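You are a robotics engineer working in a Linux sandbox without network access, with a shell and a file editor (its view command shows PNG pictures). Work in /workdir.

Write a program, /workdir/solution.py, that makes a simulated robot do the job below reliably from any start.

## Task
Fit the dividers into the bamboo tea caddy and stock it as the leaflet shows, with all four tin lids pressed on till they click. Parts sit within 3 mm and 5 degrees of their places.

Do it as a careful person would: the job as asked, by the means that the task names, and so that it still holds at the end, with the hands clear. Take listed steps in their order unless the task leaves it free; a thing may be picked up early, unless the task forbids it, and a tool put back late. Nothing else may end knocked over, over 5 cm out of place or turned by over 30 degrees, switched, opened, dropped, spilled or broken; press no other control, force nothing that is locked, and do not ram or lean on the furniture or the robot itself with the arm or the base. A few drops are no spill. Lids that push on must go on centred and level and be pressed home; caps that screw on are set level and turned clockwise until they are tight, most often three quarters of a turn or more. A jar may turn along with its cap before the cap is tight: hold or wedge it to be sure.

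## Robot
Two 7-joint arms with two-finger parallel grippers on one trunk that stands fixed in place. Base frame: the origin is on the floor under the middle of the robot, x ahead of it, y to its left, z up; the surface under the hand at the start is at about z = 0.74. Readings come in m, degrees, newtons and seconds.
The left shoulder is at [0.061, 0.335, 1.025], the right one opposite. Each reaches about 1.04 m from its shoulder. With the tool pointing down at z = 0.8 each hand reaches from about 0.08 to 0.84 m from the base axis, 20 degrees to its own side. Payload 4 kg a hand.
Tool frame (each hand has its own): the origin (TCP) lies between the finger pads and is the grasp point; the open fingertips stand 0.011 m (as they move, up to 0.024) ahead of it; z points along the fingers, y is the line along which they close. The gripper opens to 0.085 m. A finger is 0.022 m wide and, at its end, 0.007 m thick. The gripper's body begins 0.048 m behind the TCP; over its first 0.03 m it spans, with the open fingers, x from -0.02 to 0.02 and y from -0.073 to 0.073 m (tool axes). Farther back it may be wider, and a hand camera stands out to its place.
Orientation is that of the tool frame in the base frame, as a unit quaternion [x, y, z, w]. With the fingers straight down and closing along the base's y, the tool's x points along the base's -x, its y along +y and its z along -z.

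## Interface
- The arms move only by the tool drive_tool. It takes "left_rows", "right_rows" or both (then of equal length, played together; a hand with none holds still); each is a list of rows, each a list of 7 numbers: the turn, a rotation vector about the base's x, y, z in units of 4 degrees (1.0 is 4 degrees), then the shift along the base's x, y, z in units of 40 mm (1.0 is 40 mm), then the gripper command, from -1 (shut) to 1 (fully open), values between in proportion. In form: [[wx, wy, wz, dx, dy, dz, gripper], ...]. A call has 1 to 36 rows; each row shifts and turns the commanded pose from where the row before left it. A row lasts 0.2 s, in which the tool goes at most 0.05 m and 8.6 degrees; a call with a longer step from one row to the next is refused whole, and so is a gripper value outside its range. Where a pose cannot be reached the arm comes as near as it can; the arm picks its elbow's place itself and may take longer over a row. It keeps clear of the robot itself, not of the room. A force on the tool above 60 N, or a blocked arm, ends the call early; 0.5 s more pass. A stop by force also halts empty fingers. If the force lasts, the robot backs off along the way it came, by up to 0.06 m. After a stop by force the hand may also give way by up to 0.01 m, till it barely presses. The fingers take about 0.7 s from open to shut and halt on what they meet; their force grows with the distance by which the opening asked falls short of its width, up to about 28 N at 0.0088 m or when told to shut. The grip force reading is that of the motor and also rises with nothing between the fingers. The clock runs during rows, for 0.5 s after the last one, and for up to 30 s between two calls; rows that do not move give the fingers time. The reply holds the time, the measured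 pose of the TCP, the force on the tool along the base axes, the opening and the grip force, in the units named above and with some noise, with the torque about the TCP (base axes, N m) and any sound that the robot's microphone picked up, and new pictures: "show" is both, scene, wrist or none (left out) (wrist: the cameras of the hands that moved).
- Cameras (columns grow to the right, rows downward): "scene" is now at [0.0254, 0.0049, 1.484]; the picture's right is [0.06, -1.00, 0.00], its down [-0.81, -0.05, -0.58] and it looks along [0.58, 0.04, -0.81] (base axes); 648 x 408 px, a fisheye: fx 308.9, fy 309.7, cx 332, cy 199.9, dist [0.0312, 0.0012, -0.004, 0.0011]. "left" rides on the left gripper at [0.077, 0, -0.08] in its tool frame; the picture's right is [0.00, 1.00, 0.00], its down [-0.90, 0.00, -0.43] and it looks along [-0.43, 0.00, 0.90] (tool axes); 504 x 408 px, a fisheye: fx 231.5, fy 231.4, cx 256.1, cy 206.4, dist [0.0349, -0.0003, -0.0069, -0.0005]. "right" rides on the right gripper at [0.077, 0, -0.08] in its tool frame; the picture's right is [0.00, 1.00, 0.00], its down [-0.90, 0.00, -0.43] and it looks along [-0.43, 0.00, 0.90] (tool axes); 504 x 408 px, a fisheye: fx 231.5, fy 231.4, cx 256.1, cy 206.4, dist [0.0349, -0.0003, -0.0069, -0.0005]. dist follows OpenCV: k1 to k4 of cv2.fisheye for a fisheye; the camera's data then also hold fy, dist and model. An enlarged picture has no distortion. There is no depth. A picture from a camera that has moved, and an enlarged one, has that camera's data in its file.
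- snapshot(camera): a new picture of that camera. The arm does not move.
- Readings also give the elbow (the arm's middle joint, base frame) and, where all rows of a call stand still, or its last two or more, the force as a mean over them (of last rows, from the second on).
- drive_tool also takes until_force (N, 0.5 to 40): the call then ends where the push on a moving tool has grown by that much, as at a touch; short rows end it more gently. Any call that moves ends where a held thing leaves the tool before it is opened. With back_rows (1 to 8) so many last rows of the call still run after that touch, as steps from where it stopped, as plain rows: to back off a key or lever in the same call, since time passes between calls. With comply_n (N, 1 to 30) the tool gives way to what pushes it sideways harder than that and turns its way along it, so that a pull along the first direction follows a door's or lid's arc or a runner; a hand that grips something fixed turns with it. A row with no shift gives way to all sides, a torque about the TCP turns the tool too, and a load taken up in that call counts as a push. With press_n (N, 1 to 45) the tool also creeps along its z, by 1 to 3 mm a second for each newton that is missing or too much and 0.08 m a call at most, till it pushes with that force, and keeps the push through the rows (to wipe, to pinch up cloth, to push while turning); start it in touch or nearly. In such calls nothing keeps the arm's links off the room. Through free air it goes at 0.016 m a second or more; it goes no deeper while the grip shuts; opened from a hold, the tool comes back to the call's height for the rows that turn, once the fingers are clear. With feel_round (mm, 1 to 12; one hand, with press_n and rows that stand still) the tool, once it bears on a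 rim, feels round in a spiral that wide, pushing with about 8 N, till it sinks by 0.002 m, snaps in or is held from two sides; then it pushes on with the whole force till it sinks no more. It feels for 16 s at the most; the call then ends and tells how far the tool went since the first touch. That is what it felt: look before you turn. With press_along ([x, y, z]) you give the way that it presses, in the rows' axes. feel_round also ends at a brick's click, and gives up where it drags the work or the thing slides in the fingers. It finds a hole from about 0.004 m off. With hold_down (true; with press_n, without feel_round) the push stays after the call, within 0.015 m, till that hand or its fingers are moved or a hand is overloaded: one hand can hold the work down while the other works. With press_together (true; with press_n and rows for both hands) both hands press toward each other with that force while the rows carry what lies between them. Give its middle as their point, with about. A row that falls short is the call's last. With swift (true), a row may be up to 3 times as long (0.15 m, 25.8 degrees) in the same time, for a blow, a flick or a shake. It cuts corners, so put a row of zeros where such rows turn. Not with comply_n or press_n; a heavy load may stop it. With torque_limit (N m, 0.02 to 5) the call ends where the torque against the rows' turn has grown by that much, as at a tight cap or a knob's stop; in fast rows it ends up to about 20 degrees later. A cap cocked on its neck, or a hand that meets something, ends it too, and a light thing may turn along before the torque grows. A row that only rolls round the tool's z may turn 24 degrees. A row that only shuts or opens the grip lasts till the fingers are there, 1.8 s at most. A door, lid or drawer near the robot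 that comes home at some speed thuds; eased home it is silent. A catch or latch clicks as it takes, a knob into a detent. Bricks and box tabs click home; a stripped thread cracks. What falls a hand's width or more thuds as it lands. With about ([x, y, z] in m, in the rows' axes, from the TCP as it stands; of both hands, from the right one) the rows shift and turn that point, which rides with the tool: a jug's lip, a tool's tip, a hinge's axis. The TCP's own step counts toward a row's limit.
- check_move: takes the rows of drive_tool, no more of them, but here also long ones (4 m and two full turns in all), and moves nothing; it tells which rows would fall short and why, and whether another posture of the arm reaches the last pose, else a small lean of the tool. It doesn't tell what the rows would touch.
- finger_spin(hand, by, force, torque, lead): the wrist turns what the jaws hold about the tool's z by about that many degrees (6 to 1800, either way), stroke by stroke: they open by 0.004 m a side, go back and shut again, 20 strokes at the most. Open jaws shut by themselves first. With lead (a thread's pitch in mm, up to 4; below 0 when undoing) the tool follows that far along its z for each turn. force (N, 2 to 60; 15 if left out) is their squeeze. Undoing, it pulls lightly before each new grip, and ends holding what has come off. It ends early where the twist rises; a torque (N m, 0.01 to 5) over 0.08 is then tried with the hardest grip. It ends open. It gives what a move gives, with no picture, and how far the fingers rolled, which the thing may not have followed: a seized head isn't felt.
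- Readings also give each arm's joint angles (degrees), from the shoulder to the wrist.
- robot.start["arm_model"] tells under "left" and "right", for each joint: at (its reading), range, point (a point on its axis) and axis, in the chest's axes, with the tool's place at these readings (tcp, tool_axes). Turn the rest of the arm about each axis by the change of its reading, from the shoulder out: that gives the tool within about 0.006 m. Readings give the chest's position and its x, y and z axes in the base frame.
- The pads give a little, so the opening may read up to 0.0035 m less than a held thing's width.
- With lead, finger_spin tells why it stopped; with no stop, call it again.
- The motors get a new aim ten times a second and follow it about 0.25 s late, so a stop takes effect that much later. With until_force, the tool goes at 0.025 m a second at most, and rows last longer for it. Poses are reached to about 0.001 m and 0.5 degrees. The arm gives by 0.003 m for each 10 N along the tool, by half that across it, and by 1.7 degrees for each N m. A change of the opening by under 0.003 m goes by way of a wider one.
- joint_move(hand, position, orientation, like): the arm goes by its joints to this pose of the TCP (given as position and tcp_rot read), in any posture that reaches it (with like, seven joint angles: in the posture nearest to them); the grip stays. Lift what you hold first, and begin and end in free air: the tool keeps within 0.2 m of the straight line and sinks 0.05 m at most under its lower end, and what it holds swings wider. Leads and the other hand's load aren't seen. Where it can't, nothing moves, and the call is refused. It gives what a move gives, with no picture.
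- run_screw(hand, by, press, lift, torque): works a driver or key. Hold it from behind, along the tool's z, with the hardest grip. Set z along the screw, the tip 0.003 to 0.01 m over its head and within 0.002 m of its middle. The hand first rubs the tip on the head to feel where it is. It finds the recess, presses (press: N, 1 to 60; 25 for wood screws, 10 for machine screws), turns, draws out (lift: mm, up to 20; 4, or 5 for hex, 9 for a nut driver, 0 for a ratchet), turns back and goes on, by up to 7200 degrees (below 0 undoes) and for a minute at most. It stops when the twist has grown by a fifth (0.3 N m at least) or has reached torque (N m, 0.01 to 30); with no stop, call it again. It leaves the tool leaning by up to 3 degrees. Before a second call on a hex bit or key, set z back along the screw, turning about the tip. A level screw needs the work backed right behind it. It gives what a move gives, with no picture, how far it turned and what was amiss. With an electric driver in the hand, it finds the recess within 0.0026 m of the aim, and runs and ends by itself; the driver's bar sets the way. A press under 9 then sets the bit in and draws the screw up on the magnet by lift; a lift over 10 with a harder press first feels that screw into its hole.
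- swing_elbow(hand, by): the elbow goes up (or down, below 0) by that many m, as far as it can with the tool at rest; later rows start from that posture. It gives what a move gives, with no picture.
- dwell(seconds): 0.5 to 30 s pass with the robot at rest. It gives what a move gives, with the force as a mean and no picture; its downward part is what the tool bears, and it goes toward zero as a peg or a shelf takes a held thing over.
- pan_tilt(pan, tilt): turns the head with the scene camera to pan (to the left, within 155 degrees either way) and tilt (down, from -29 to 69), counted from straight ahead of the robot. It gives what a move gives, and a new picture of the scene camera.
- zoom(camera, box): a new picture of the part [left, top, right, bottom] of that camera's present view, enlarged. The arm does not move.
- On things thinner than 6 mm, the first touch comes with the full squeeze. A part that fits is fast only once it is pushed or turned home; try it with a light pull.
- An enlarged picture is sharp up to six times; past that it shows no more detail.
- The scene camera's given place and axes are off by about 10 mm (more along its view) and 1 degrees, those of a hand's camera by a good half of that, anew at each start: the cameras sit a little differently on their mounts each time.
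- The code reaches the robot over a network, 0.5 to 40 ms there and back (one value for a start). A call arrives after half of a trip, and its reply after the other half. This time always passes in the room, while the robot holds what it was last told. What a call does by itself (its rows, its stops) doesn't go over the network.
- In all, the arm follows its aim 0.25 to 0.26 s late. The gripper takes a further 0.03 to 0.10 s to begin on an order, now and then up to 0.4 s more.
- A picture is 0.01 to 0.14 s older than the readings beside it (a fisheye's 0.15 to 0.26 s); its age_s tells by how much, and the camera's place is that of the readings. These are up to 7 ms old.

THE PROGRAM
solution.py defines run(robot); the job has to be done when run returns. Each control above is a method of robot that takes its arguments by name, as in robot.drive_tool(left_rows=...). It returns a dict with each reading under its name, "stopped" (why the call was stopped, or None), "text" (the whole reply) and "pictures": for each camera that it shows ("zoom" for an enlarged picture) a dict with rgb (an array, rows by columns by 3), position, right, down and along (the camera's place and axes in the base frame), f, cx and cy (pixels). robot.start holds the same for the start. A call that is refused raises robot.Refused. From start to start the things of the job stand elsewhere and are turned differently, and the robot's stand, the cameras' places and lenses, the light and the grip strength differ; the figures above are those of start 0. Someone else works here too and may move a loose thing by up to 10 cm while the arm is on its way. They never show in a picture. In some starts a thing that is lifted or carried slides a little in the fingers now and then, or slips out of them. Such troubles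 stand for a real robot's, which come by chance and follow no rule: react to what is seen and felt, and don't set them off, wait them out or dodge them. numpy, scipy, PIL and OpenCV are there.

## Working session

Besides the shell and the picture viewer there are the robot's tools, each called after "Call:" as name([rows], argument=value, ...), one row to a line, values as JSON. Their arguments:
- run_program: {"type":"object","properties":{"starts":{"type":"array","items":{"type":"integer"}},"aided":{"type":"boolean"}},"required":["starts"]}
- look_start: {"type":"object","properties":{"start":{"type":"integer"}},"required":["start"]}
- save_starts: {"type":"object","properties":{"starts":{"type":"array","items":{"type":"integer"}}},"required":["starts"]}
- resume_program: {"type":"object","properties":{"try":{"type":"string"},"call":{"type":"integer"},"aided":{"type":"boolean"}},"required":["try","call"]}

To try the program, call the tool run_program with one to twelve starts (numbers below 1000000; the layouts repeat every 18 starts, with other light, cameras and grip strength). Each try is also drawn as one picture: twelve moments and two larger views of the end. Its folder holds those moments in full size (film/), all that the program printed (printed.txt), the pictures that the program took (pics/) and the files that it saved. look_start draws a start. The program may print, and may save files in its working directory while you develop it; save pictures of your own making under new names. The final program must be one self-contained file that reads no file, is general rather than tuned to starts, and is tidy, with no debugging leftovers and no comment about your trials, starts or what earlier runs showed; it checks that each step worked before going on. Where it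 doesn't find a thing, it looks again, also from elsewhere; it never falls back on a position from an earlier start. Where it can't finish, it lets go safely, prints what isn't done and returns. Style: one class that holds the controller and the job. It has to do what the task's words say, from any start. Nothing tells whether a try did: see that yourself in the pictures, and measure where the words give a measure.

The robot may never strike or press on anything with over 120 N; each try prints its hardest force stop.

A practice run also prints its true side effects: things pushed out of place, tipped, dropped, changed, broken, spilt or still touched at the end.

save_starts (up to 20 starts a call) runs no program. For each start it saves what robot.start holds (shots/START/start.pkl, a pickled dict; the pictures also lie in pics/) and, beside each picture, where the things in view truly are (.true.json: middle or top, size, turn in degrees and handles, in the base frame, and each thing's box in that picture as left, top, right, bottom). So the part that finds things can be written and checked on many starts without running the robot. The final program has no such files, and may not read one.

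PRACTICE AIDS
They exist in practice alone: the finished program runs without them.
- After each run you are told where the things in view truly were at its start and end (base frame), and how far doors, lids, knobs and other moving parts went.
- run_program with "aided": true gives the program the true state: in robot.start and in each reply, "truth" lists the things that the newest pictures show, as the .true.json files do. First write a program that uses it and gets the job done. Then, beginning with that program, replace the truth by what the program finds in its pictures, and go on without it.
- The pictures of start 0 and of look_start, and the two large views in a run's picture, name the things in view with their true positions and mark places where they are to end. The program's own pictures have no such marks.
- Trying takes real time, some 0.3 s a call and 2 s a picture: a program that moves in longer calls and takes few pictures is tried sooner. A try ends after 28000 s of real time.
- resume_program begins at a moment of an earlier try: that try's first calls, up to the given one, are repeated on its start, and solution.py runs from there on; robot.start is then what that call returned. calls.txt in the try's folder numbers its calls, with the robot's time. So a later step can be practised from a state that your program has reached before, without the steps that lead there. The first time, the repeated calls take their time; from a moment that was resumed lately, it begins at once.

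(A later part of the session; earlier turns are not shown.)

```bash
cd /workdir; sed -n 420,800p main.py
```

```text
    'orange tin': tin((21, 8, .5, 1, .4, 1), POWDER), 'pink tin': tin((-8, 18, .17, .6, .5, 1), CREAM),
    'lid': loose_lid(), 'shut tin': lid('tin', LID_SEAT), 'stirrer pot': pot(),
    'long divider': divider(.139, [0], (-PITCH, 0, PITCH), slots_up=True),
    'short divider': divider(.07, [.024, -.024, .048, -.048], [0], slots_up=False),
}

# The leaflet's steps in their order: the part, what takes it, and where. The caddy's x points at its ring.
CELLS = PITCH * np.array([-1.5, -.5, .5, 1.5])
TINS = [f'{colour} tin' for colour in ('black', 'blue', 'orange', 'pink')]
PACKETS = [f'{colour} packet' for colour in ('red', 'green', 'yellow', 'purple')]
STEPS = [('long divider', 'caddy', frame([0, 0, FLOOR])),
         *[('short divider', 'caddy', frame([x, 0, FLOOR], 90)) for x in (-PITCH, 0, PITCH)],
         *[(name, 'caddy', frame([x, -PITCH / 2, FLOOR])) for name, x in zip(TINS, CELLS)],
         *[('lid', name, frame([0, 0, LID_SEAT])) for name in TINS],
         *[(name, 'caddy', frame([x, PITCH / 2, FLOOR])) for name, x in zip(PACKETS, CELLS)],
         ('stirrer pot', 'caddy', frame([RING, 0, FLOOR]))]


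def new_thing(name, F=None):
    """F is where it stands. Once it is in the caddy, place is where it sits there and goal where it belongs."""
    return NS(name=name, kind=KINDS[name], F=F, place=None, goal=None, grips=0)


# ---------------------------------------------------------------- pictures

def project(view, points, camera=None):
    """The pixels at which points show in a view, or would with its camera in another frame."""
    F = view.F if camera is None else camera
    v = (points - F[:3, 3]) @ F[:3, :3]
    if view.dist is None:
        return v[..., :2] / np.maximum(v[..., 2:], 1e-3) * view.f + view.c
    r = np.hypot(v[..., 0], v[..., 1]) + 1e-12
    angle = np.arctan2(r, v[..., 2])
    bent = angle * np.polyval([*view.dist[::-1], 1], np.minimum(angle ** 2, 2))
    return v[..., :2] * (bent / r)[..., None] * view.f + view.c


def sample(image, pixels):
    grid = pixels.reshape(len(pixels), -1, 2).astype(np.float32)
    values = cv2.remap(image, grid, None, cv2.INTER_LINEAR, borderMode=cv2.BORDER_REPLICATE)
    return values.reshape(*pixels.shape[:-1], -1)


def visible(view, points, solids, margin):
    """Which points lie in the picture, hidden neither by the fingers nor by the solids."""
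    pixels = project(view, points)
    seen = (pixels > 5).all(1) & (pixels < np.array(view.rgb.shape[1::-1]) - 6).all(1)
    if view.dist is not None:
        seen &= np.hypot(*(pixels - view.c).T) < 1.06 * view.f[0]
    for F, solid, grow in [(*s, 0) for s in view.fingers] + [(*s, margin) for s in solids]:
        into = inverse(F)
        eye = apply(into, view.F[:3, 3])
        ray = apply(into, points[seen]) - eye + 1e-9
        a, b = ((solid.middle + s * (solid.half + grow) - eye) / ray for s in (1, -1))
        enter, leave = np.minimum(a, b).max(1), np.maximum(a, b).min(1)
        seen[seen] = (enter > leave) | (enter > 1) | (leave < 0)
    return seen


def trace(view, wire, F, spread, solids, margin):
    """Where a wire's edges should show in a view, and how each of the six small steps shifts them."""
    points, along, face, other = placed(wire, F).swapaxes(0, 1)
    eye = view.F[:3, 3] - points
    keep = ((face * eye).sum(1) > 0) != ((other * eye).sum(1) > 0)
    facing = keep.sum()
    keep[keep] = visible(view, points[keep], solids, margin)
    if keep.sum() < 8:
        return None
    local, pixels = wire[keep, 0], project(view, points[keep])
    tangent = project(view, points[keep] + along[keep] * 1e-4) - pixels
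    tangent /= np.linalg.norm(tangent, axis=1, keepdims=True) + 1e-12
    normal = tangent[:, ::-1] * [1, -1]
    shifts = [((project(view, apply(F @ nudge(step / 100), local)) - pixels) * normal).sum(1) * 100
              for step in np.diag(spread)]
    return NS(view=view, local=local, pixels=pixels, tangent=tangent, normal=normal, shifts=np.stack(shifts, 1),
              share=len(local) / facing)


def contrast(track, reach):
    """The strength of an edge across each traced point, at every half pixel out to the reach."""
    across = np.arange(-2 * reach - 2, 2 * reach + 3)[:, None, None] / 2
    beside = np.array([[-1.5], [0], [1.5]])
    pixels = track.pixels[:, None, None] + across * track.normal[:, None, None] + beside * track.tangent[:, None, None]
    colours = sample(track.view.rgb, pixels).mean(2)
    return np.linalg.norm(colours[:, 4:] - colours[:, :-4], axis=2)


def nearest_edges(strength, guess):
    """For each point, the offset in pixels of the edge nearest to the guess, and its weight."""
    offsets = (np.arange(strength.shape[1]) - strength.shape[1] // 2) / 2
    inner = strength[:, 1:-1]
    peak = (inner >= strength[:, 2:]) & (inner > strength[:, :-2])
    i = (peak * inner * np.exp(-((offsets[1:-1] - guess[:, None]) / 2.1) ** 2)).argmax(1)
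    k = np.arange(len(strength))
    a, b, c = strength[k, i], strength[k, i + 1], strength[k, i + 2]
    found = offsets[i + 1] + np.clip((a - c) / np.minimum(a - 2 * b + c, -1e-6) / 4, -.5, .5)
    return found, peak[k, i] * b ** 2 / (b ** 2 + 150) / (1 + ((found - guess) / .6) ** 2)


def best_step(strength, shifts, reach):
    """A coarse-to-fine random search for the step that lays most points on edges."""
    random = np.random.default_rng(0)
    every = len(strength) // 400 + 1
    gain, shifts = strength[::every] / (strength[::every] + 20), shifts[::every]
    pool = np.zeros((1, 6))
    for scale, count in ((1.2, 4000), (.5, 2000), (.25, 1500), (.12, 1000), (.06, 600), (.03, 600)):
        blurred = gaussian_filter1d(gain, np.clip(scale * reach / 4, .5, 4), axis=1)
        pool = np.vstack([pool, random.choice(pool, count) + scale * random.normal(size=(count, 6)) * shifts.any(0)])
        index = np.clip(2 * (pool @ shifts.T + reach) + .5, 0, 4 * reach).astype(int)
        score = blurred[np.arange(len(gain)), index].mean(1) - .002 * (pool ** 2).sum(1)
        pool = pool[np.argsort(-score)[:25]]
    return pool[0]


def fit(wire, F, views, spread, solids=(), margin=.002):
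    """Lays a wire on the edges in the views. The spread is how far off F may be, as a step of nudge."""
    spread, total = np.array(spread, float), np.zeros(6)
    for stage in range(3):
        tracks = [t for t in (trace(v, wire, F, spread, list(solids), margin) for v in views) if t]
        if not tracks:
            return NS(F=F, quality=0., count=0, tracks=[])
        shifts = np.vstack([t.shifts for t in tracks])
        reach = 5 if stage else int(np.clip(3 * np.linalg.norm(shifts, axis=1).max(), 5, 70))
        strength = np.vstack([contrast(t, reach) for t in tracks])
        step = np.zeros(6) if stage else best_step(strength, shifts, reach)
        for _ in range(4):
            found, weight = nearest_edges(strength, shifts @ step)
            weighted = shifts.T * weight
            step = np.linalg.solve(weighted @ shifts + np.eye(6), weighted @ found - total)
        total += step
        F = F @ nudge(step * spread)
    cuts = np.cumsum([len(t.local) for t in tracks])[:-1]
    for t, offset, w in zip(tracks, np.split(found, cuts), np.split(weight, cuts)):
        t.found, t.weight = t.pixels + offset[:, None] * t.normal, w
    return NS(F=F, quality=weight.mean(), count=len(weight), tracks=tracks)


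def gains_for(views):
    """The gains that undo a camera's exposure and colour cast. Floor and fingers, the dark things, are a warm grey."""
    pixels = np.vstack([v.raw[::2, ::2].reshape(-1, 3) for v in views]).astype(np.float32)
    dark = pixels[(pixels.min(1) > 15) & (pixels.max(1) < 110)]
    return (1.06, 1, .9) / np.median(dark / dark[:, 1:2], axis=0) * 190 / np.percentile(pixels[:, 1], 85)


def develop(view, gains):
    view.rgb = np.minimum(view.raw * gains, 255).astype(np.float32)
    return view


def likeness(hsv, colour):
    """How near each pixel comes to a colour, from 0 to 1."""
    hue, tolerance, s0, s1, v0, v1 = colour
    h, s, v = np.moveaxis(hsv, -1, 0)
    off = np.maximum((abs(wrap(h - hue)) - tolerance) / 8, np.maximum.reduce([s0 - s, s - s1, v0 - v, v - v1]) / .1)
    return np.clip(1 - off, 0, 1)


def agreement(cues, F, views, solids):
    """How well the colours in the views suit the cues of a thing at F, from 0 to 1; one half if none is seen."""
    matches = []
    for c in cues:
        points, _, face, _ = placed(c.wire, F).swapaxes(0, 1)
        total, count = 0., 1e-4
        for view in views if c.colour else ():
            eye = view.F[:3, 3] - points
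            seen = visible(view, points, solids, 0) & ((face * eye).sum(1) > .5 * np.linalg.norm(eye, axis=1))
            hsv = cv2.cvtColor(sample(view.rgb, project(view, points)[None]) / 255, cv2.COLOR_RGB2HSV)[0]
            total, count = total + c.sign * (likeness(hsv, c.colour) - .5) @ seen, count + seen.sum()
        if count > 1:
            matches.append(.55 + .9 * total / count)
    return np.prod(matches) ** (1 / len(matches)) if matches else .5


def level_grid(area, z, cell):
    y, x = np.mgrid[area[1]:area[3]:cell, area[0]:area[2]:cell]
    return np.dstack([x, y, np.full_like(x, z)])


def from_above(view, grid, solids):
    """A view redrawn on a level grid: each cell's weight, its colour, and its edge as a doubled angle."""
    coarse = grid[1::3, 1::3]
    eye = view.F[:3, 3] - coarse
    weight = np.clip(eye[..., 2] / np.linalg.norm(eye, axis=2) - .3, 0, 1) ** 3
    weight[weight > 0] *= visible(view, coarse[weight > 0], solids, .006)
    rgb = sample(view.rgb, project(view, grid))
    gx, gy = cv2.Scharr(rgb, -1, 1, 0) / 16, cv2.Scharr(rgb, -1, 0, 1) / 16
    edge = np.dstack([(gx * gx - gy * gy).sum(2), 2 * (gx * gy).sum(2)])
    weight = cv2.resize(weight.astype(np.float32), grid.shape[1::-1], interpolation=cv2.INTER_NEAREST_EXACT)
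    return NS(weight=weight[..., None], hsv=cv2.cvtColor(rgb / 255, cv2.COLOR_RGB2HSV),
              edge=edge / (np.linalg.norm(edge, axis=2, keepdims=True) + 600))


def evidence(cues, views, area, z, solids, cell):
    """Yields each cue with a level map of what speaks for it in all the views. What is hidden counts one half."""
    for height in {c.wire[0, 0, 2] for c in cues}:
        level = [c for c in cues if c.wire[0, 0, 2] == height]
        grid, total, sums = level_grid(area, z + height, cell), 1e-4, [0.] * len(level)
        for view in views:
            seen = from_above(view, grid, solids)
            total = total + seen.weight
            for i, c in enumerate(level):
                match = c.sign * (likeness(seen.hsv, c.colour)[..., None] - .5) if c.colour else seen.edge
                sums[i] += seen.weight * match
        for c, summed in zip(level, sums):
            yield c, .5 + summed / total if c.colour else np.dstack([.5e-4 / total, summed / total])


def search(kind, views, area, z, solids=(), cell=.002, yaws=None, count=1):
    """The likeliest places of a kind of thing in an area, best first."""
    maps = list(evidence(kind.cues, views, area, z, list(solids), cell))
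    size = max(np.hypot(*c.wire[:, 0, :2].T).max() for c in kind.cues)
    r, best, best_yaw = int(size / cell) + 2, 0., 0.
    for yaw in np.arange(0, max(kind.turn, 1), np.degrees(1.5 * cell / size)) if yaws is None else yaws:
        score = 1.
        for c, layers in maps:
            at = np.round(apply(frame(yaw=yaw), c.wire[:, 0]) / cell).astype(int) + r
            tx, ty, _ = apply(frame(yaw=yaw), c.wire[:, 1]).T
            match = 0.
            for layer, value in zip(cv2.split(layers), (1., ty * ty - tx * tx, -2 * tx * ty)):
                kernel = np.zeros((2 * r + 1, 2 * r + 1), np.float32)
                np.add.at(kernel, (at[:, 1], at[:, 0]), value / len(at))
                match = match + cv2.filter2D(layer, -1, kernel, borderType=cv2.BORDER_CONSTANT)
            score = score * np.maximum(match, 0)
        best, best_yaw = np.maximum(best, score), np.where(score > best, yaw, best_yaw)
    places, grid = [], level_grid(area, z, cell)
    for _ in range(count):
        peak = np.unravel_index(best.argmax(), best.shape)
        places.append(NS(score=best[peak] ** (1 / len(maps)), F=frame(grid[peak], best_yaw[peak])))
        best[np.linalg.norm(grid - grid[peak], axis=2) < .025] = 0
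    return places


def around(F, radius):
    x, y = F[:2, 3]
    return x - radius, y - radius, x + radius, y + radius


def overlaps(kind, F, solids, depth):
    """Whether a part at F would reach into one of the solids by more than a depth."""
    points = apply(F @ kind.rest, np.vstack([skin(s, .005) for s in kind.upright.solids]))
    return any(distance(points, G, solid).min() < -depth for G, solid in solids)


def grasp_of(kind, lean, offset=0., cant=0.):
    """The hand's frame in the frame of a thing that it grips from above."""
    slope, middle = np.sin(np.radians(lean)), kind.height / 2
    tip = [offset + .008 * slope, 0, middle - kind.depth + .011 * abs(slope)]
    return frame(middle * UP, roll=cant) @ frame(tip, pitch=-lean) @ frame(fingertip(kind.width) * UP)


def askew(kind, F, goal):
    """How far a thing at F is turned from the nearest pose in which it looks as it does at the goal."""
    return wrap(yaw_of(F) - yaw_of(goal), kind.turn) if kind.turn else 0.


def turns_of(kind):
    """The turns about its upright axis at which a thing can be gripped."""
    return np.arange(0, 360, min(kind.turn, 180) or 15)


# ---------------------------------------------------------------- the job

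class TeaCaddyJob:
    """A step that fails raises RuntimeError and is tried again; a thing that is nowhere raises LookupError."""

    CLEAR = .145              # over the table: what moves above this passes over everything but the leaflet
    RISE = .052               # straight travel that frees a part from the caddy, or the fingers from a part
    ALLOWED = .002            # a part that is farther off its place is centred again
    BACK = .09                # how far from a part the hand that takes it over has its first look
    TABLE_AREA = (.2, -.74, 1.1, .84)

    def __init__(self, robot):
        self.robot = robot
        self.now = robot.start
        self.mount = {camera: np.eye(4) for camera in ('left', 'right', 'scene')}
        self.gap = {hand: OPEN for hand in SHOULDER}
        self.gains, self.aim, self.parked = {}, {}, set()
        self.table = TABLE
        self.daring = 0        # from 0 to 3: how steep and tight a grip may be, raised while a part cannot be gripped
        self.things, self.tried = [], []
        self.caddy = self.held = self.lost = None

    # ------------------------------------------------------------ moving

    def pose(self, hand):
        F = frame(self.now[hand + '_position'])
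        F[:3, :3] = Rotation.from_quat(self.now[hand + '_tcp_rot']).as_matrix()
        return F @ TOOL

    def station(self, hand):
        return station_of(hand, self.aim[hand])

    def drive(self, hand, stations, rest=0, **options):
        """Sends one row for each station, and rows of rest after them. False if the move was cut short."""
        grip, rows, aims = 2 * self.gap[hand] / OPEN - 1, [], [self.aim[hand]]
        for station in stations:
            aim, goal = aims[-1].copy(), hand_frame(station)
            shift = np.round(goal[:3, 3] - aim[:3, 3], 4)
            turn = np.round(Rotation.from_matrix(goal[:3, :3] @ aim[:3, :3].T).as_rotvec(degrees=True), 1)
            aim[:3, 3] += shift
            aim[:3, :3] = Rotation.from_rotvec(turn, degrees=True).as_matrix() @ aim[:3, :3]
            aims.append(aim)
            rows.append([*turn / 4, *shift / .04, grip])
        rows += [[0, 0, 0, 0, 0, 0, grip]] * rest
        self.parked.discard(hand)
        for first in range(0, len(rows), 36):
            self.now = self.robot.drive_tool(**{hand + '_rows': rows[first:first + 36]}, **options)
            self.aim[hand], pose, stop = aims[min(first + 36, len(stations))], self.pose(hand), self.now['stopped']
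            if stop and 'now the measured one' in stop:
                self.aim[hand] = pose
            elif stop:
                self.aim[hand] = min(aims, key=lambda aim: np.linalg.norm((aim - pose)[:3, 3]))
                self.aim[hand][2, 3] = pose[2, 3]
            self.check_grip()
            if stop:
                return False
        return True

    def check_grip(self):
        """Notes a held part as lost once the fingers have closed farther than it allows."""
        held = self.held
        if held and self.now[held.hand + '_finger_gap'] < held.least_gap:
            held.thing.F = self.pose(held.hand) @ held.F
            self.lost, self.held = held.thing, None
            raise RuntimeError(f'the {held.thing.name} slipped out of the fingers')

    def move(self, hand, way, step=.04, rest=0):
        """Moves through free air, by way of the stations. At rest, a miss beyond the usual scatter is allowed for."""
        if not self.drive(hand, paced([self.station(hand), *way], step, eased=True), rest):
            raise RuntimeError(f"the {hand} hand was stopped on its way: {self.now['stopped']}")
        miss = inverse(self.aim[hand]) @ self.pose(hand)
        shift, turn = miss[:3, 3] * 1000, Rotation.from_matrix(miss[:3, :3]).as_rotvec(degrees=True)
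        if np.linalg.norm(shift) > 20:
            self.aim[hand] = self.pose(hand)
            raise RuntimeError(f'the {hand} hand fell short')
        if rest:
            self.aim[hand] = self.aim[hand] @ nudge(np.r_[shift - shift.clip(-1, 1), turn - turn.clip(-.45, .45)])

    def feel(self, hand, way, force, step=.004):
        """Moves slowly and stops at a touch. True if nothing was touched."""
        return self.drive(hand, paced([self.station(hand), *way], step), until_force=force)

    def set_gap(self, hand, gap):
        self.gap[hand] = float(np.clip(gap, 0, OPEN))
        self.drive(hand, [], rest=4)

    def holds(self, hand):
        return self.held is not None and self.held.hand == hand

    def safe_height(self, hand):
        return self.table + self.CLEAR + (max(-self.held.F[2, 3], .025) if self.holds(hand) else .025)

    def rise(self, hand, rest=0):
        if self.station(hand)[2] < self.safe_height(hand) - .005:
            self.move(hand, column(hand, self.station(hand), self.safe_height(hand))[1:], .02, rest)

    def travel(self, hand, station, alone=True):
        """Goes to a station, in a natural posture if the hand is empty. If alone, the other arm is parked first."""
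        if alone:
            self.park(OTHER[hand])
        if not self.holds(hand) and self.wound_up(hand, 55):
            self.park(hand)
        direct = hand not in self.parked
        self.cross(hand, station)
        if direct and not self.holds(hand) and self.wound_up(hand, 80):
            self.park(hand)
            self.cross(hand, station)

    def cross(self, hand, station):
        """Goes to a station high over the table and round the leaflet."""
        self.rise(hand)
        start, points = self.station(hand), hand_skin(self.gap[hand])
        if self.holds(hand):
            points = np.vstack([points, self.held.skin])
        for pull in (0, .06, .12, .2, .3):
            way = [blend(start, station, t, pull) for t in np.linspace(0, 1, 25)[1:]]
            if all(self.near_leaflet(s, points) < 2 for s in way[:-1]):
                return self.move(hand, way, rest=3)
        raise RuntimeError('the leaflet is in the way')

    def near_leaflet(self, station, points):
```

```bash
cd /workdir; sed -n 800,1200p main.py
```

```text
    def near_leaflet(self, station, points):
        return crowding(apply(hand_frame(station), points), self.solids(only='leaflet'))

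    def wound_up(self, hand, limit):
        _, shoulder, upper_arm, _, forearm, wrist, _ = self.now[hand + '_joint angles']
        return abs(upper_arm) > limit or abs(forearm) > limit + 20 or shoulder < -10 or wrist < 5

    def park(self, hand):
        """Takes an empty hand out to its own side, and unwinds the arm there if its posture has drifted."""
        if hand in self.parked:
            return
        station = np.array([.3, .62 * SIDE[hand], 1.08, 50 * SIDE[hand], 0, 0])
        if hand in self.aim:
            with suppress(RuntimeError):
                self.cross(hand, station)
        arrived = hand in self.aim and np.linalg.norm(self.pose(hand)[:3, 3] - station[:3]) < .02
        if not arrived or self.wound_up(hand, 25):
            for lean in (0, 45, 80):
                F = hand_frame(station) @ frame(HAND * UP, pitch=-lean) @ frame(-HAND * UP)
                place, turn = list(F[:3, 3]), list(Rotation.from_matrix((F @ TOOL)[:3, :3]).as_quat())
                with suppress(self.robot.Refused):
                    self.now = self.robot.joint_move(hand=hand, position=place, orientation=turn, like=POSTURE)
                    break
            self.aim[hand] = self.pose(hand)
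            self.move(hand, [station])
        self.parked.add(hand)

    # ------------------------------------------------------------ seeing

    def look(self, camera):
        """A new view: the picture, the camera's lens and calibrated frame, and the fingers that hide part of it."""
        picture = self.robot.snapshot(camera=camera)['pictures'][camera]
        given = frame(picture['position'])
        given[:3, :3] = Rotation.from_matrix(np.c_[picture['right'], picture['down'], picture['along']]).as_matrix()
        view = NS(camera=camera, raw=np.asarray(picture['rgb']), given=given, F=given @ self.mount[camera],
                  f=np.array([picture['f'], picture['fy']]), c=np.array([picture['cx'], picture['cy']]),
                  dist=picture['dist'], fingers=self.fingers_of(camera) if camera in SHOULDER else [])
        return develop(view, self.gains[camera] if camera in self.gains else gains_for([view]))

    def fingers_of(self, hand):
        return [(self.pose(hand), s) for s in fingers(max(self.now[hand + '_finger_gap'], 0))]

    def solids(self, *without, only=None):
        things = [t for t in self.things if only in (None, t.name) and not any(t is w for w in without)]
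        return [(t.F, s) for t in things for s in t.kind.solids]

    def look_from(self, hand, station):
        """A picture from a station, or from as near to it as the arm and the leaflet allow."""
        station = within_reach(hand, station)
        station[0] += max(.25 - wrist_of(station)[0], 0)
        while self.near_leaflet(station, hand_skin(OPEN)):
            station[0] -= .03
        self.gap[hand] = OPEN
        self.travel(hand, station)
        return self.look(hand)

    def overview(self, hand, heading=0):
        """Pictures straight down on this hand's half of the table."""
        return [self.look_from(hand, np.array([x, y * SIDE[hand], self.table + .31, heading, 25, 0]))
                for x, y in ((.36, .5), (.74, .48), (.74, .16), (.36, .16))]

    def views_round(self, F, hand=None):
        """Pictures of a place from five sides, with the nearer hand unless one is named."""
        middle, views = np.r_[F[:2, 3], self.table + RIM], []
        hand = hand or min(SHOULDER, key=lambda hand: np.linalg.norm(middle - SHOULDER[hand]))
        for turn, lean, span in ((-100, 5, .24), (-45, 25, .28), (0, 15, .2), (45, 0, .27), (100, 15, .23)):
            heading = bearing(hand, middle) + turn
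            place = middle + apply(frame(yaw=heading, pitch=-lean), [span / 4 - .077, 0, span - .08])
            place[2] = max(place[2], self.table + self.CLEAR + .04)
            views.append(self.look_from(hand, np.r_[place, heading, lean, 0]))
        return views

    def calibrate(self, camera, views, fixed=None):
        """Finds how a camera sits on its mount from its pictures of the caddy's rim. Returns the caddy's frame."""
        kind = self.caddy.kind
        yaws = yaw_of(self.caddy.F) + np.arange(-8, 9, 2)
        found = [search(kind, [v], around(self.caddy.F, .24), self.table, cell=.004, yaws=yaws)[0] for v in views]
        fits = [fit(kind.wire, f.F, [v], [4, 4, 8, .7, .7, 1.5]) for f, v in zip(found, views)]
        base = max(fits, key=lambda f: f.quality).F if fixed is None else fixed
        base, free = frame([*base[:2, 3], self.table], yaw_of(base)), float(fixed is None)
        x = np.zeros(10)        # the caddy's shift and turn, then the camera's step on its mount

        def caddy_at(x):
            return base @ nudge(free * np.r_[x[:3], 0, 0, x[3]])

        def errors(x):
            misses, good = [], .7 * max(f.quality for f in fits)
            for t in (t for f in fits if f.quality > good for t in f.tracks):
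                miss = project(t.view, apply(caddy_at(x), t.local), t.view.given @ nudge(x[4:])) - t.found
                misses.append((miss * t.normal).sum(1) * np.sqrt(t.weight))
            return np.concatenate([*misses, x / [100, 100, 3, 30, 30, 30, 30, 3, 3, 3]])

        for scale in (2, .3, .3):
            x = least_squares(errors, x, loss='cauchy', f_scale=scale).x
            residue = np.median(abs(errors(x)))
            self.mount[camera] = nudge(x[4:])
            for v in views:
                v.F = v.given @ self.mount[camera]
            fits = [fit(kind.wire, caddy_at(x), [v], [1.5, 1.5, 1.5, .2, .2, .3]) for v in views]
        F = caddy_at(x)
        if residue > .3 or min(f.quality for f in fits) < .3 or abs(F[2, 3] - TABLE) > .015:
            raise RuntimeError(f'the {camera} camera does not see the caddy in one place')
        return max((F, F @ HALF_TURN), key=lambda G: fit(kind.ring, G, views, [.5, .5, 1, 0, 0, 0]).quality)

    def scan(self, name, area, least, **options):
        """Looks for a large thing with the scene camera, turning the head until it shows."""
        for pan, tilt in ((0, 48), (25, 55), (-25, 55), (0, 38)):
            self.robot.pan_tilt(pan=pan, tilt=tilt)
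            self.robot.dwell(seconds=.5)
            found, = search(KINDS[name], [self.look('scene')], area, self.table, **options)
            if found.score > least:
                return new_thing(name, found.F)
        raise RuntimeError(f'the {name} is not to be seen')

    def find_leaflet(self):
        return self.scan('leaflet', (.4, -.7, 1.3, .7), .5, cell=.006, yaws=np.arange(-30, 31, 2))

    def survey(self):
        """Calibrates the cameras on the empty caddy, then finds every part."""
        for hand in SHOULDER:
            self.park(hand)
        self.caddy = self.scan('caddy', self.TABLE_AREA, .62, cell=.004)
        self.things, views = [self.caddy, self.find_leaflet()], []
        for hand in SHOULDER:
            wide = self.overview(hand)
            self.gains[hand] = gains_for(wide)
            close = self.views_round(self.caddy.F, hand)
            self.caddy.F = self.calibrate(hand, close)
            self.table = self.caddy.F[2, 3]
            for v in wide:
                develop(v, self.gains[hand]).F = v.given @ self.mount[hand]
            views += wide + close
            self.park(hand)
        self.calibrate('scene', [self.look('scene')], fixed=self.caddy.F)
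        self.things[1] = board = self.find_leaflet()
        board.F = fit(board.kind.wire, board.F, views, [12, 12, 0, 0, 0, 2]).F
        for name in sorted((step[0] for step in STEPS), key=list(KINDS).index):
            thing = new_thing(name)
            if not self.locate(thing, views, self.TABLE_AREA):
                self.seek(thing)
            self.things.append(thing)
        return True

    def locate(self, thing, views, area):
        """Looks for a thing standing in an area and, if it is there, takes its place from the views."""
        kind, others, best = thing.kind, self.solids(thing), 0.
        cell, least = (.003, .72) if kind.family == 'divider' else (.002, .58)
        for place in search(kind, views, area, self.table + .002, others, cell, count=5):
            if place.score > least:
                result = fit(kind.wire, place.F, views, [2, 2, 2, 0, 0, 2 * bool(kind.turn)], others)
                if result.quality > .25 and place.score * result.quality > best:
                    thing.F, best = result.F, place.score * result.quality
        return best > 0

    def locate_fallen(self, thing, views, area, least):
        """Looks for a thing in an area, standing or lying, level or aslant, on the table or on top of other things."""
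        others, best = self.solids(thing), least

        def merit(kind, result, depth):
            if result.F[2, 3] < self.table - depth or overlaps(kind, result.F, others, depth):
                return 0.
            seen = min(sum(t.share for t in result.tracks) / 3, 1)
            return result.quality * seen * agreement(kind.cues, result.F, views, others) ** 2

        for kind in (thing.kind.upright, *thing.kind.upright.fallen):
            for height in (.002, .024, .046, .07):
                for place in search(kind, views, area, self.table + height, others, .003, count=4):
                    ends = (place.F, place.F @ HALF_TURN) if kind.turn == 360 else (place.F,)
                    fits = [fit(kind.wire, F @ slant, views, kind.leeway, others, .005)
                            for F in ends for slant in kind.slants]
                    result = max(fits, key=lambda f: merit(kind, f, .01) * agreement(kind.marks, f.F, views, others))
                    for share in (1, .5):
                        result = fit(kind.wire, result.F, views, kind.leeway * share, others, .005)
                    if merit(kind, result, .0055) > best:
                        best, thing.kind, thing.F = merit(kind, result, .0055), kind, result.F
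        return best > least

    def seek(self, thing):
        """Finds a thing that is not in its place: round that place first, then all over the table from other sides."""
        for heading, least in ((0, .3), (35, .27), (-35, .22))[thing.F is None:]:
            if heading:
                views = self.overview('left', heading) + self.overview('right', -heading)
                if not self.locate_fallen(thing, views, self.TABLE_AREA, .12):
                    continue
            for _ in range(2):
                before, views = thing.F, self.views_round(thing.F)
                if not self.locate_fallen(thing, views, around(before, .35), least):
                    break
                if apart(thing.F, before) < .08:
                    return self.follow_moved(views[2])
        raise LookupError(f'the {thing.name} is nowhere to be seen')

    def in_its_place(self, thing, view):
        """Whether the view shows a thing where it is believed to be; None if that place is hidden."""
        kind, others = thing.kind, self.solids(thing)
        outline = apply(thing.F, kind.cues[0].wire[:, 0])
        eye = view.F[:3, 3] - outline.mean(0)
        if eye[2] < .6 * np.linalg.norm(eye) or visible(view, outline, others, .006).mean() < .6:
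            return None
        result = fit(kind.wire, thing.F, [view], [1, 1, 1, 0, 0, 1], others)
        if result.quality > .55 and apart(result.F, thing.F) < .005:
            return True
        area = around(thing.F, np.linalg.norm(outline - outline.mean(0), axis=1).max() + .03)
        places = search(kind, [view], area, thing.F[2, 3], others, yaws=[yaw_of(thing.F)], count=3)
        return any(p.score > .55 and apart(p.F, thing.F) < .008 for p in places)

    def follow_moved(self, view):
        """Finds the loose parts again that the view no longer shows in their places. True if there were any."""
        moved = False
        for thing in self.loose():
            if self.in_its_place(thing, view) is False:
                before = thing.F
                if self.locate(thing, [view], around(before, .15 + thing.kind.solids[0].half[0])):
                    moved |= apart(thing.F, before) > .005 or abs(askew(thing.kind, thing.F, before)) > 5
        return moved

    def stocked(self):
        return [t for t in self.things if t.place is not None]

    def loose(self):
        """The parts that are neither in the caddy nor in a hand."""
        return [t for t in self.things[2:] if t.place is None and not (self.held and t is self.held.thing)]

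    def fit_caddy(self, view, spread):
        """Lays the caddy's rim, together with the top edges of what is in it, on a view."""
        caddy = self.caddy
        wire = np.vstack([caddy.kind.wire, *[placed(t.kind.cues[0].wire, t.place) for t in self.stocked()]])
        return fit(wire, caddy.F, [view], [spread, spread, .7, .1, .1, spread / 3], self.solids(), margin=-.001)

    def move_caddy(self, F):
        self.caddy.F = frame(F[:3, 3], yaw_of(F))
        for thing in self.stocked():
            thing.F = self.caddy.F @ thing.place

    def follow_caddy(self, *views):
        """Takes the caddy's place from the first view; the others help if it has to be searched for."""
        caddy, result = self.caddy, self.fit_caddy(views[0], 2)
        if result.quality < .35:
            before, others = caddy.F, self.solids(caddy, *self.stocked())
            yaws = yaw_of(before) + np.arange(-60, 61, 1.5)
            found, = search(caddy.kind, views, around(before, .3), self.table, others, .003, yaws)
            self.move_caddy(found.F)
            result = self.fit_caddy(views[0], 3)
            if result.quality < .35:
                self.move_caddy(before)
                raise RuntimeError('the caddy is not where it was')
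        self.move_caddy(result.F)

    def watch(self, hand, F):
        """Posts the free hand beside the other one, where it sees a part on its way to F from the side."""
        posts, axis = [], np.outer(np.linspace(0, HAND, 8), UP)
        busy = np.vstack([apply(G, axis) for G in (self.pose(OTHER[hand]), F @ inverse(self.held.F))])
        for angle in SIDE[hand] * np.arange(50, 181, 10):
            out = frame(yaw=angle)[:3, 0]
            for lean in (55, 45, 35):
                height = self.table + self.CLEAR + .26 - .004 * lean
                station = np.r_[F[:2, 3] + .26 * out[:2], height, angle - SIDE[hand] * 180, lean, 0]
                between = np.linalg.norm(apply(hand_frame(station), axis)[:, None] - busy, axis=2).min()
                near = self.near_leaflet(station, hand_skin(OPEN)) + max(.24 - between, 0) / .01
                posts.append((strain(hand, station) + near + 5 * (out @ F[:3, 0]) ** 2 - lean / 30, station))
        try:
            self.travel(hand, min(posts, key=lambda post: post[0])[1], alone=False)
        except RuntimeError:        # short of its post, the hand still sees enough
            if self.now['stopped'] or not self.held:
                raise

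    def inspect(self, base):
        """Measures how the held part sits in the fingers and, in the same pictures, where its base is."""
        held, caddy, thing = self.held, self.caddy, self.held.thing
        views, pose = [self.look(held.hand)], self.pose(held.hand)
        thing.F = pose @ held.F
        if base:
            side = self.look(OTHER[held.hand])
            side.fingers += views[0].fingers
            views.append(side)
            self.follow_caddy(*views)
            side.F = caddy.F @ inverse(self.fit_caddy(side, 1.5).F) @ side.F
        if base and base is not caddy:
            base.F = fit(base.kind.wire, base.F, views, [.7, .7, 0, 0, 0, 0], self.solids(base)).F
            base.place = inverse(caddy.F) @ base.F
        turn = .4 * bool(thing.kind.turn)
        fits = [fit(thing.kind.wire, pose @ F, views, [reach, .4, 1.5 * reach, .3, reach, turn], self.solids(thing))
                for F in (held.gripped, held.F) for reach in (1.5, 7)]
        thing.F = max(fits, key=lambda f: f.count * (f.quality - .3)).F
        held.F = inverse(pose) @ thing.F

    # ------------------------------------------------------------ planning

    def approach(self, kind, F, hand, grasp, room, solids):
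        """The cheapest way for a hand to come down on a thing at F or to set it down there. Ways tried cost more."""
        own, best = hand_skin(kind.width, kind.width + room), NS(cost=np.inf)
        laden = np.vstack([own, apply(inverse(grasp), np.vstack([skin(s, .008) for s in kind.solids]))])
        solids = [(G, s) for G, s in solids if apart(G @ frame(s.middle), F) < .3 + np.hypot(*s.half[:2])]
        top = self.table + self.CLEAR + max(grasp[2, 3], .025)
        for turn in turns_of(kind):
            station = station_of(hand, F @ frame(yaw=turn) @ grasp)
            cost = strain(hand, station + self.RISE * LIFT) + (station[5] / 25) ** 2
            cost += 2 * sum((abs(station - s) < [.02, .02, .02, 20, 15, 15]).all() for s in self.tried)
            if cost < best.cost:
                way, points = column(hand, station, top), apply(hand_frame(station), own)
                cost += strain(hand, way[-1]) / 4
                cost += crowding(points, solids, self.daring) if points[:, 2].min() > self.table - .004 else np.inf
            if cost < best.cost:
                drawn_in = [s for s in way if np.hypot(*(s - station)[:2]) > .002]
                cost += max([crowding(apply(hand_frame(s), laden), solids) for s in drawn_in], default=0)
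            if cost < best.cost:
                best = NS(cost=cost, turn=turn, station=station)
        return best

    def meeting(self, giver, kind, hold, grasp):
        """The cheapest way for a hand that holds a lying thing to offer it to the other one. The two hands form a V."""
        own = [(np.eye(4), s) for s in HAND_BODY + fingers(kind.width + .015)]
        taker, points, best = OTHER[giver], hand_skin(kind.upright.width, kind.upright.width + .02), NS(cost=np.inf)
        for turn in turns_of(kind.upright)[::1 if kind.upright.turn else 2]:
            way = [hold @ kind.rest @ frame(back * UP, turn) @ grasp for back in np.linspace(0, self.BACK, 4)]
            swept = np.vstack([apply(F, points) for F in (*way, frame(-.03 * UP) @ way[0])])
            near = crowding(swept, own)
            if near < best.cost:
                axis = way[0][:3, 2]
                up, across = (v / np.linalg.norm(v) for v in (UP + axis + 1e-6, SIDE[giver] * (UP - axis)))
                vee = np.eye(4)
                vee[:3, :3] = np.cross(across, up), across, up
                for yaw, roll in np.mgrid[-50:51:25, -15:16:15].reshape(2, -1).T:
                    F = frame([.5, 0, self.table + self.CLEAR + .07], yaw, -10, roll) @ vee
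                    cost = near + (yaw / 60) ** 2 + strain(giver, station_of(giver, F))
                    cost += max(strain(taker, station_of(taker, F @ G)) for G in (way[0], way[-1]))
                    if cost < best.cost:
                        best = NS(cost=cost, turn=turn, station=station_of(giver, F))
        return best

    def grasps(self, kind):
        """Every grasp on a kind of thing, with its cost."""
        leans = [lean for lean in kind.leans if lean <= 40 + 10 * self.daring]
        return [(grasp_of(kind, lean, offset, cant), (lean / 20) ** 2 + (offset / .04) ** 2 + (cant / 12) ** 2)
                for lean in leans for offset in kind.offsets for cant in kind.cants]

    def picks(self, thing, solids):
        """Every grip in which a thing can be taken from where it is."""
        for hand in SHOULDER:
            for grasp, cost in self.grasps(thing.kind):
                for room, penalty in zip(thing.kind.rooms[:2 + self.daring], (0, 1, 6)):
                    pick = self.approach(thing.kind, thing.F, hand, grasp, room, solids)
                    if pick.cost < np.inf:
                        yield NS(thing=thing, hand=hand, grasp=grasp, room=room, pick=pick, first=None, aside=None,
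                                 cost=pick.cost + penalty + cost)
                        break

    def plans(self, thing, solids):
        """Every way to get a thing upright into a hand. One that has fallen is first picked up by the other hand."""
        picks = sorted(self.picks(thing, solids), key=lambda p: p.cost)
        if thing.kind is thing.kind.upright:
            return picks
        plans = []
        for hand in SHOULDER:
            for first in [p for p in picks if p.hand != hand][:3]:
                hold = inverse(frame(yaw=first.pick.turn) @ first.grasp)
                for grasp, cost in self.grasps(thing.kind.upright):
                    cost += first.cost + self.meeting(first.hand, thing.kind, hold, grasp).cost
                    plans.append(NS(thing=thing, hand=hand, grasp=grasp, first=first, aside=None, cost=cost))
        return sorted(plans, key=lambda p: p.cost)

    def plan(self, thing, goal, *without):
        """The cheapest single move of a thing to a goal."""
        solids = self.solids(thing, *without)
        return self.cheapest(self.plans(thing, solids), goal, solids)

    def cheapest(self, plans, goal, solids):
        """The plan that costs least once the way to set the thing down at the goal is added."""
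        best = NS(cost=np.inf)
        for plan in plans:
            if plan.cost < best.cost:
                put = self.approach(plan.thing.kind.upright, goal, plan.hand, plan.grasp, .012, solids)
                best = min(best, NS(**{**vars(plan), 'put': put, 'cost': plan.cost + put.cost}), key=lambda p: p.cost)
        return best

    def bare_table(self, area):
        """A level grid over an area, and for each cell whether the scene camera sees a plain surface there."""
        for hand in SHOULDER:
            self.park(hand)
        grid = level_grid(area, self.table, .004)
        seen = from_above(self.look('scene'), grid, self.solids())
        return grid, (seen.weight[..., 0] > 0) & (np.linalg.norm(seen.edge, axis=2) < .4) & (seen.hsv[..., 2] > .4)

    def way_to_open_table(self, thing):
        """The short shift that leaves the least clutter round a fallen thing and, if it can, brings it nearer."""
        grid, bare = self.bare_table(around(thing.F, .22))
        F, solid = frame([*thing.F[:2, 3], self.table], yaw_of(thing.F)), thing.kind.solids[0]
        clutter = grid[~bare][distance(grid[~bare], F, solid) > .006]

        def cost(shift):
            moved = frame(shift) @ F
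            return (distance(clutter, moved, solid) < .018).sum() + 300 * apart(moved, frame([.5, 0, 0]))

        return min((apply(frame(yaw=angle), .035 * EX) for angle in range(0, 360, 30)), key=cost)

    def bare_spots(self, kind):
        """Level, empty places on the table, those nearest to the middle of the robot's reach first."""
        grid, bare = self.bare_table((.28, -.6, .86, .66))
        room = cv2.distanceTransform(np.pad(bare, 1).astype(np.uint8), cv2.DIST_L2, 5)[1:-1, 1:-1] * .004
        spots, size = [], max(s.half[:2].max() for s in kind.solids)
        for spot in sorted(grid[room > min(1.5 * size, size + .015) + .006], key=lambda p: np.hypot(p[0] - .5, p[1])):
```

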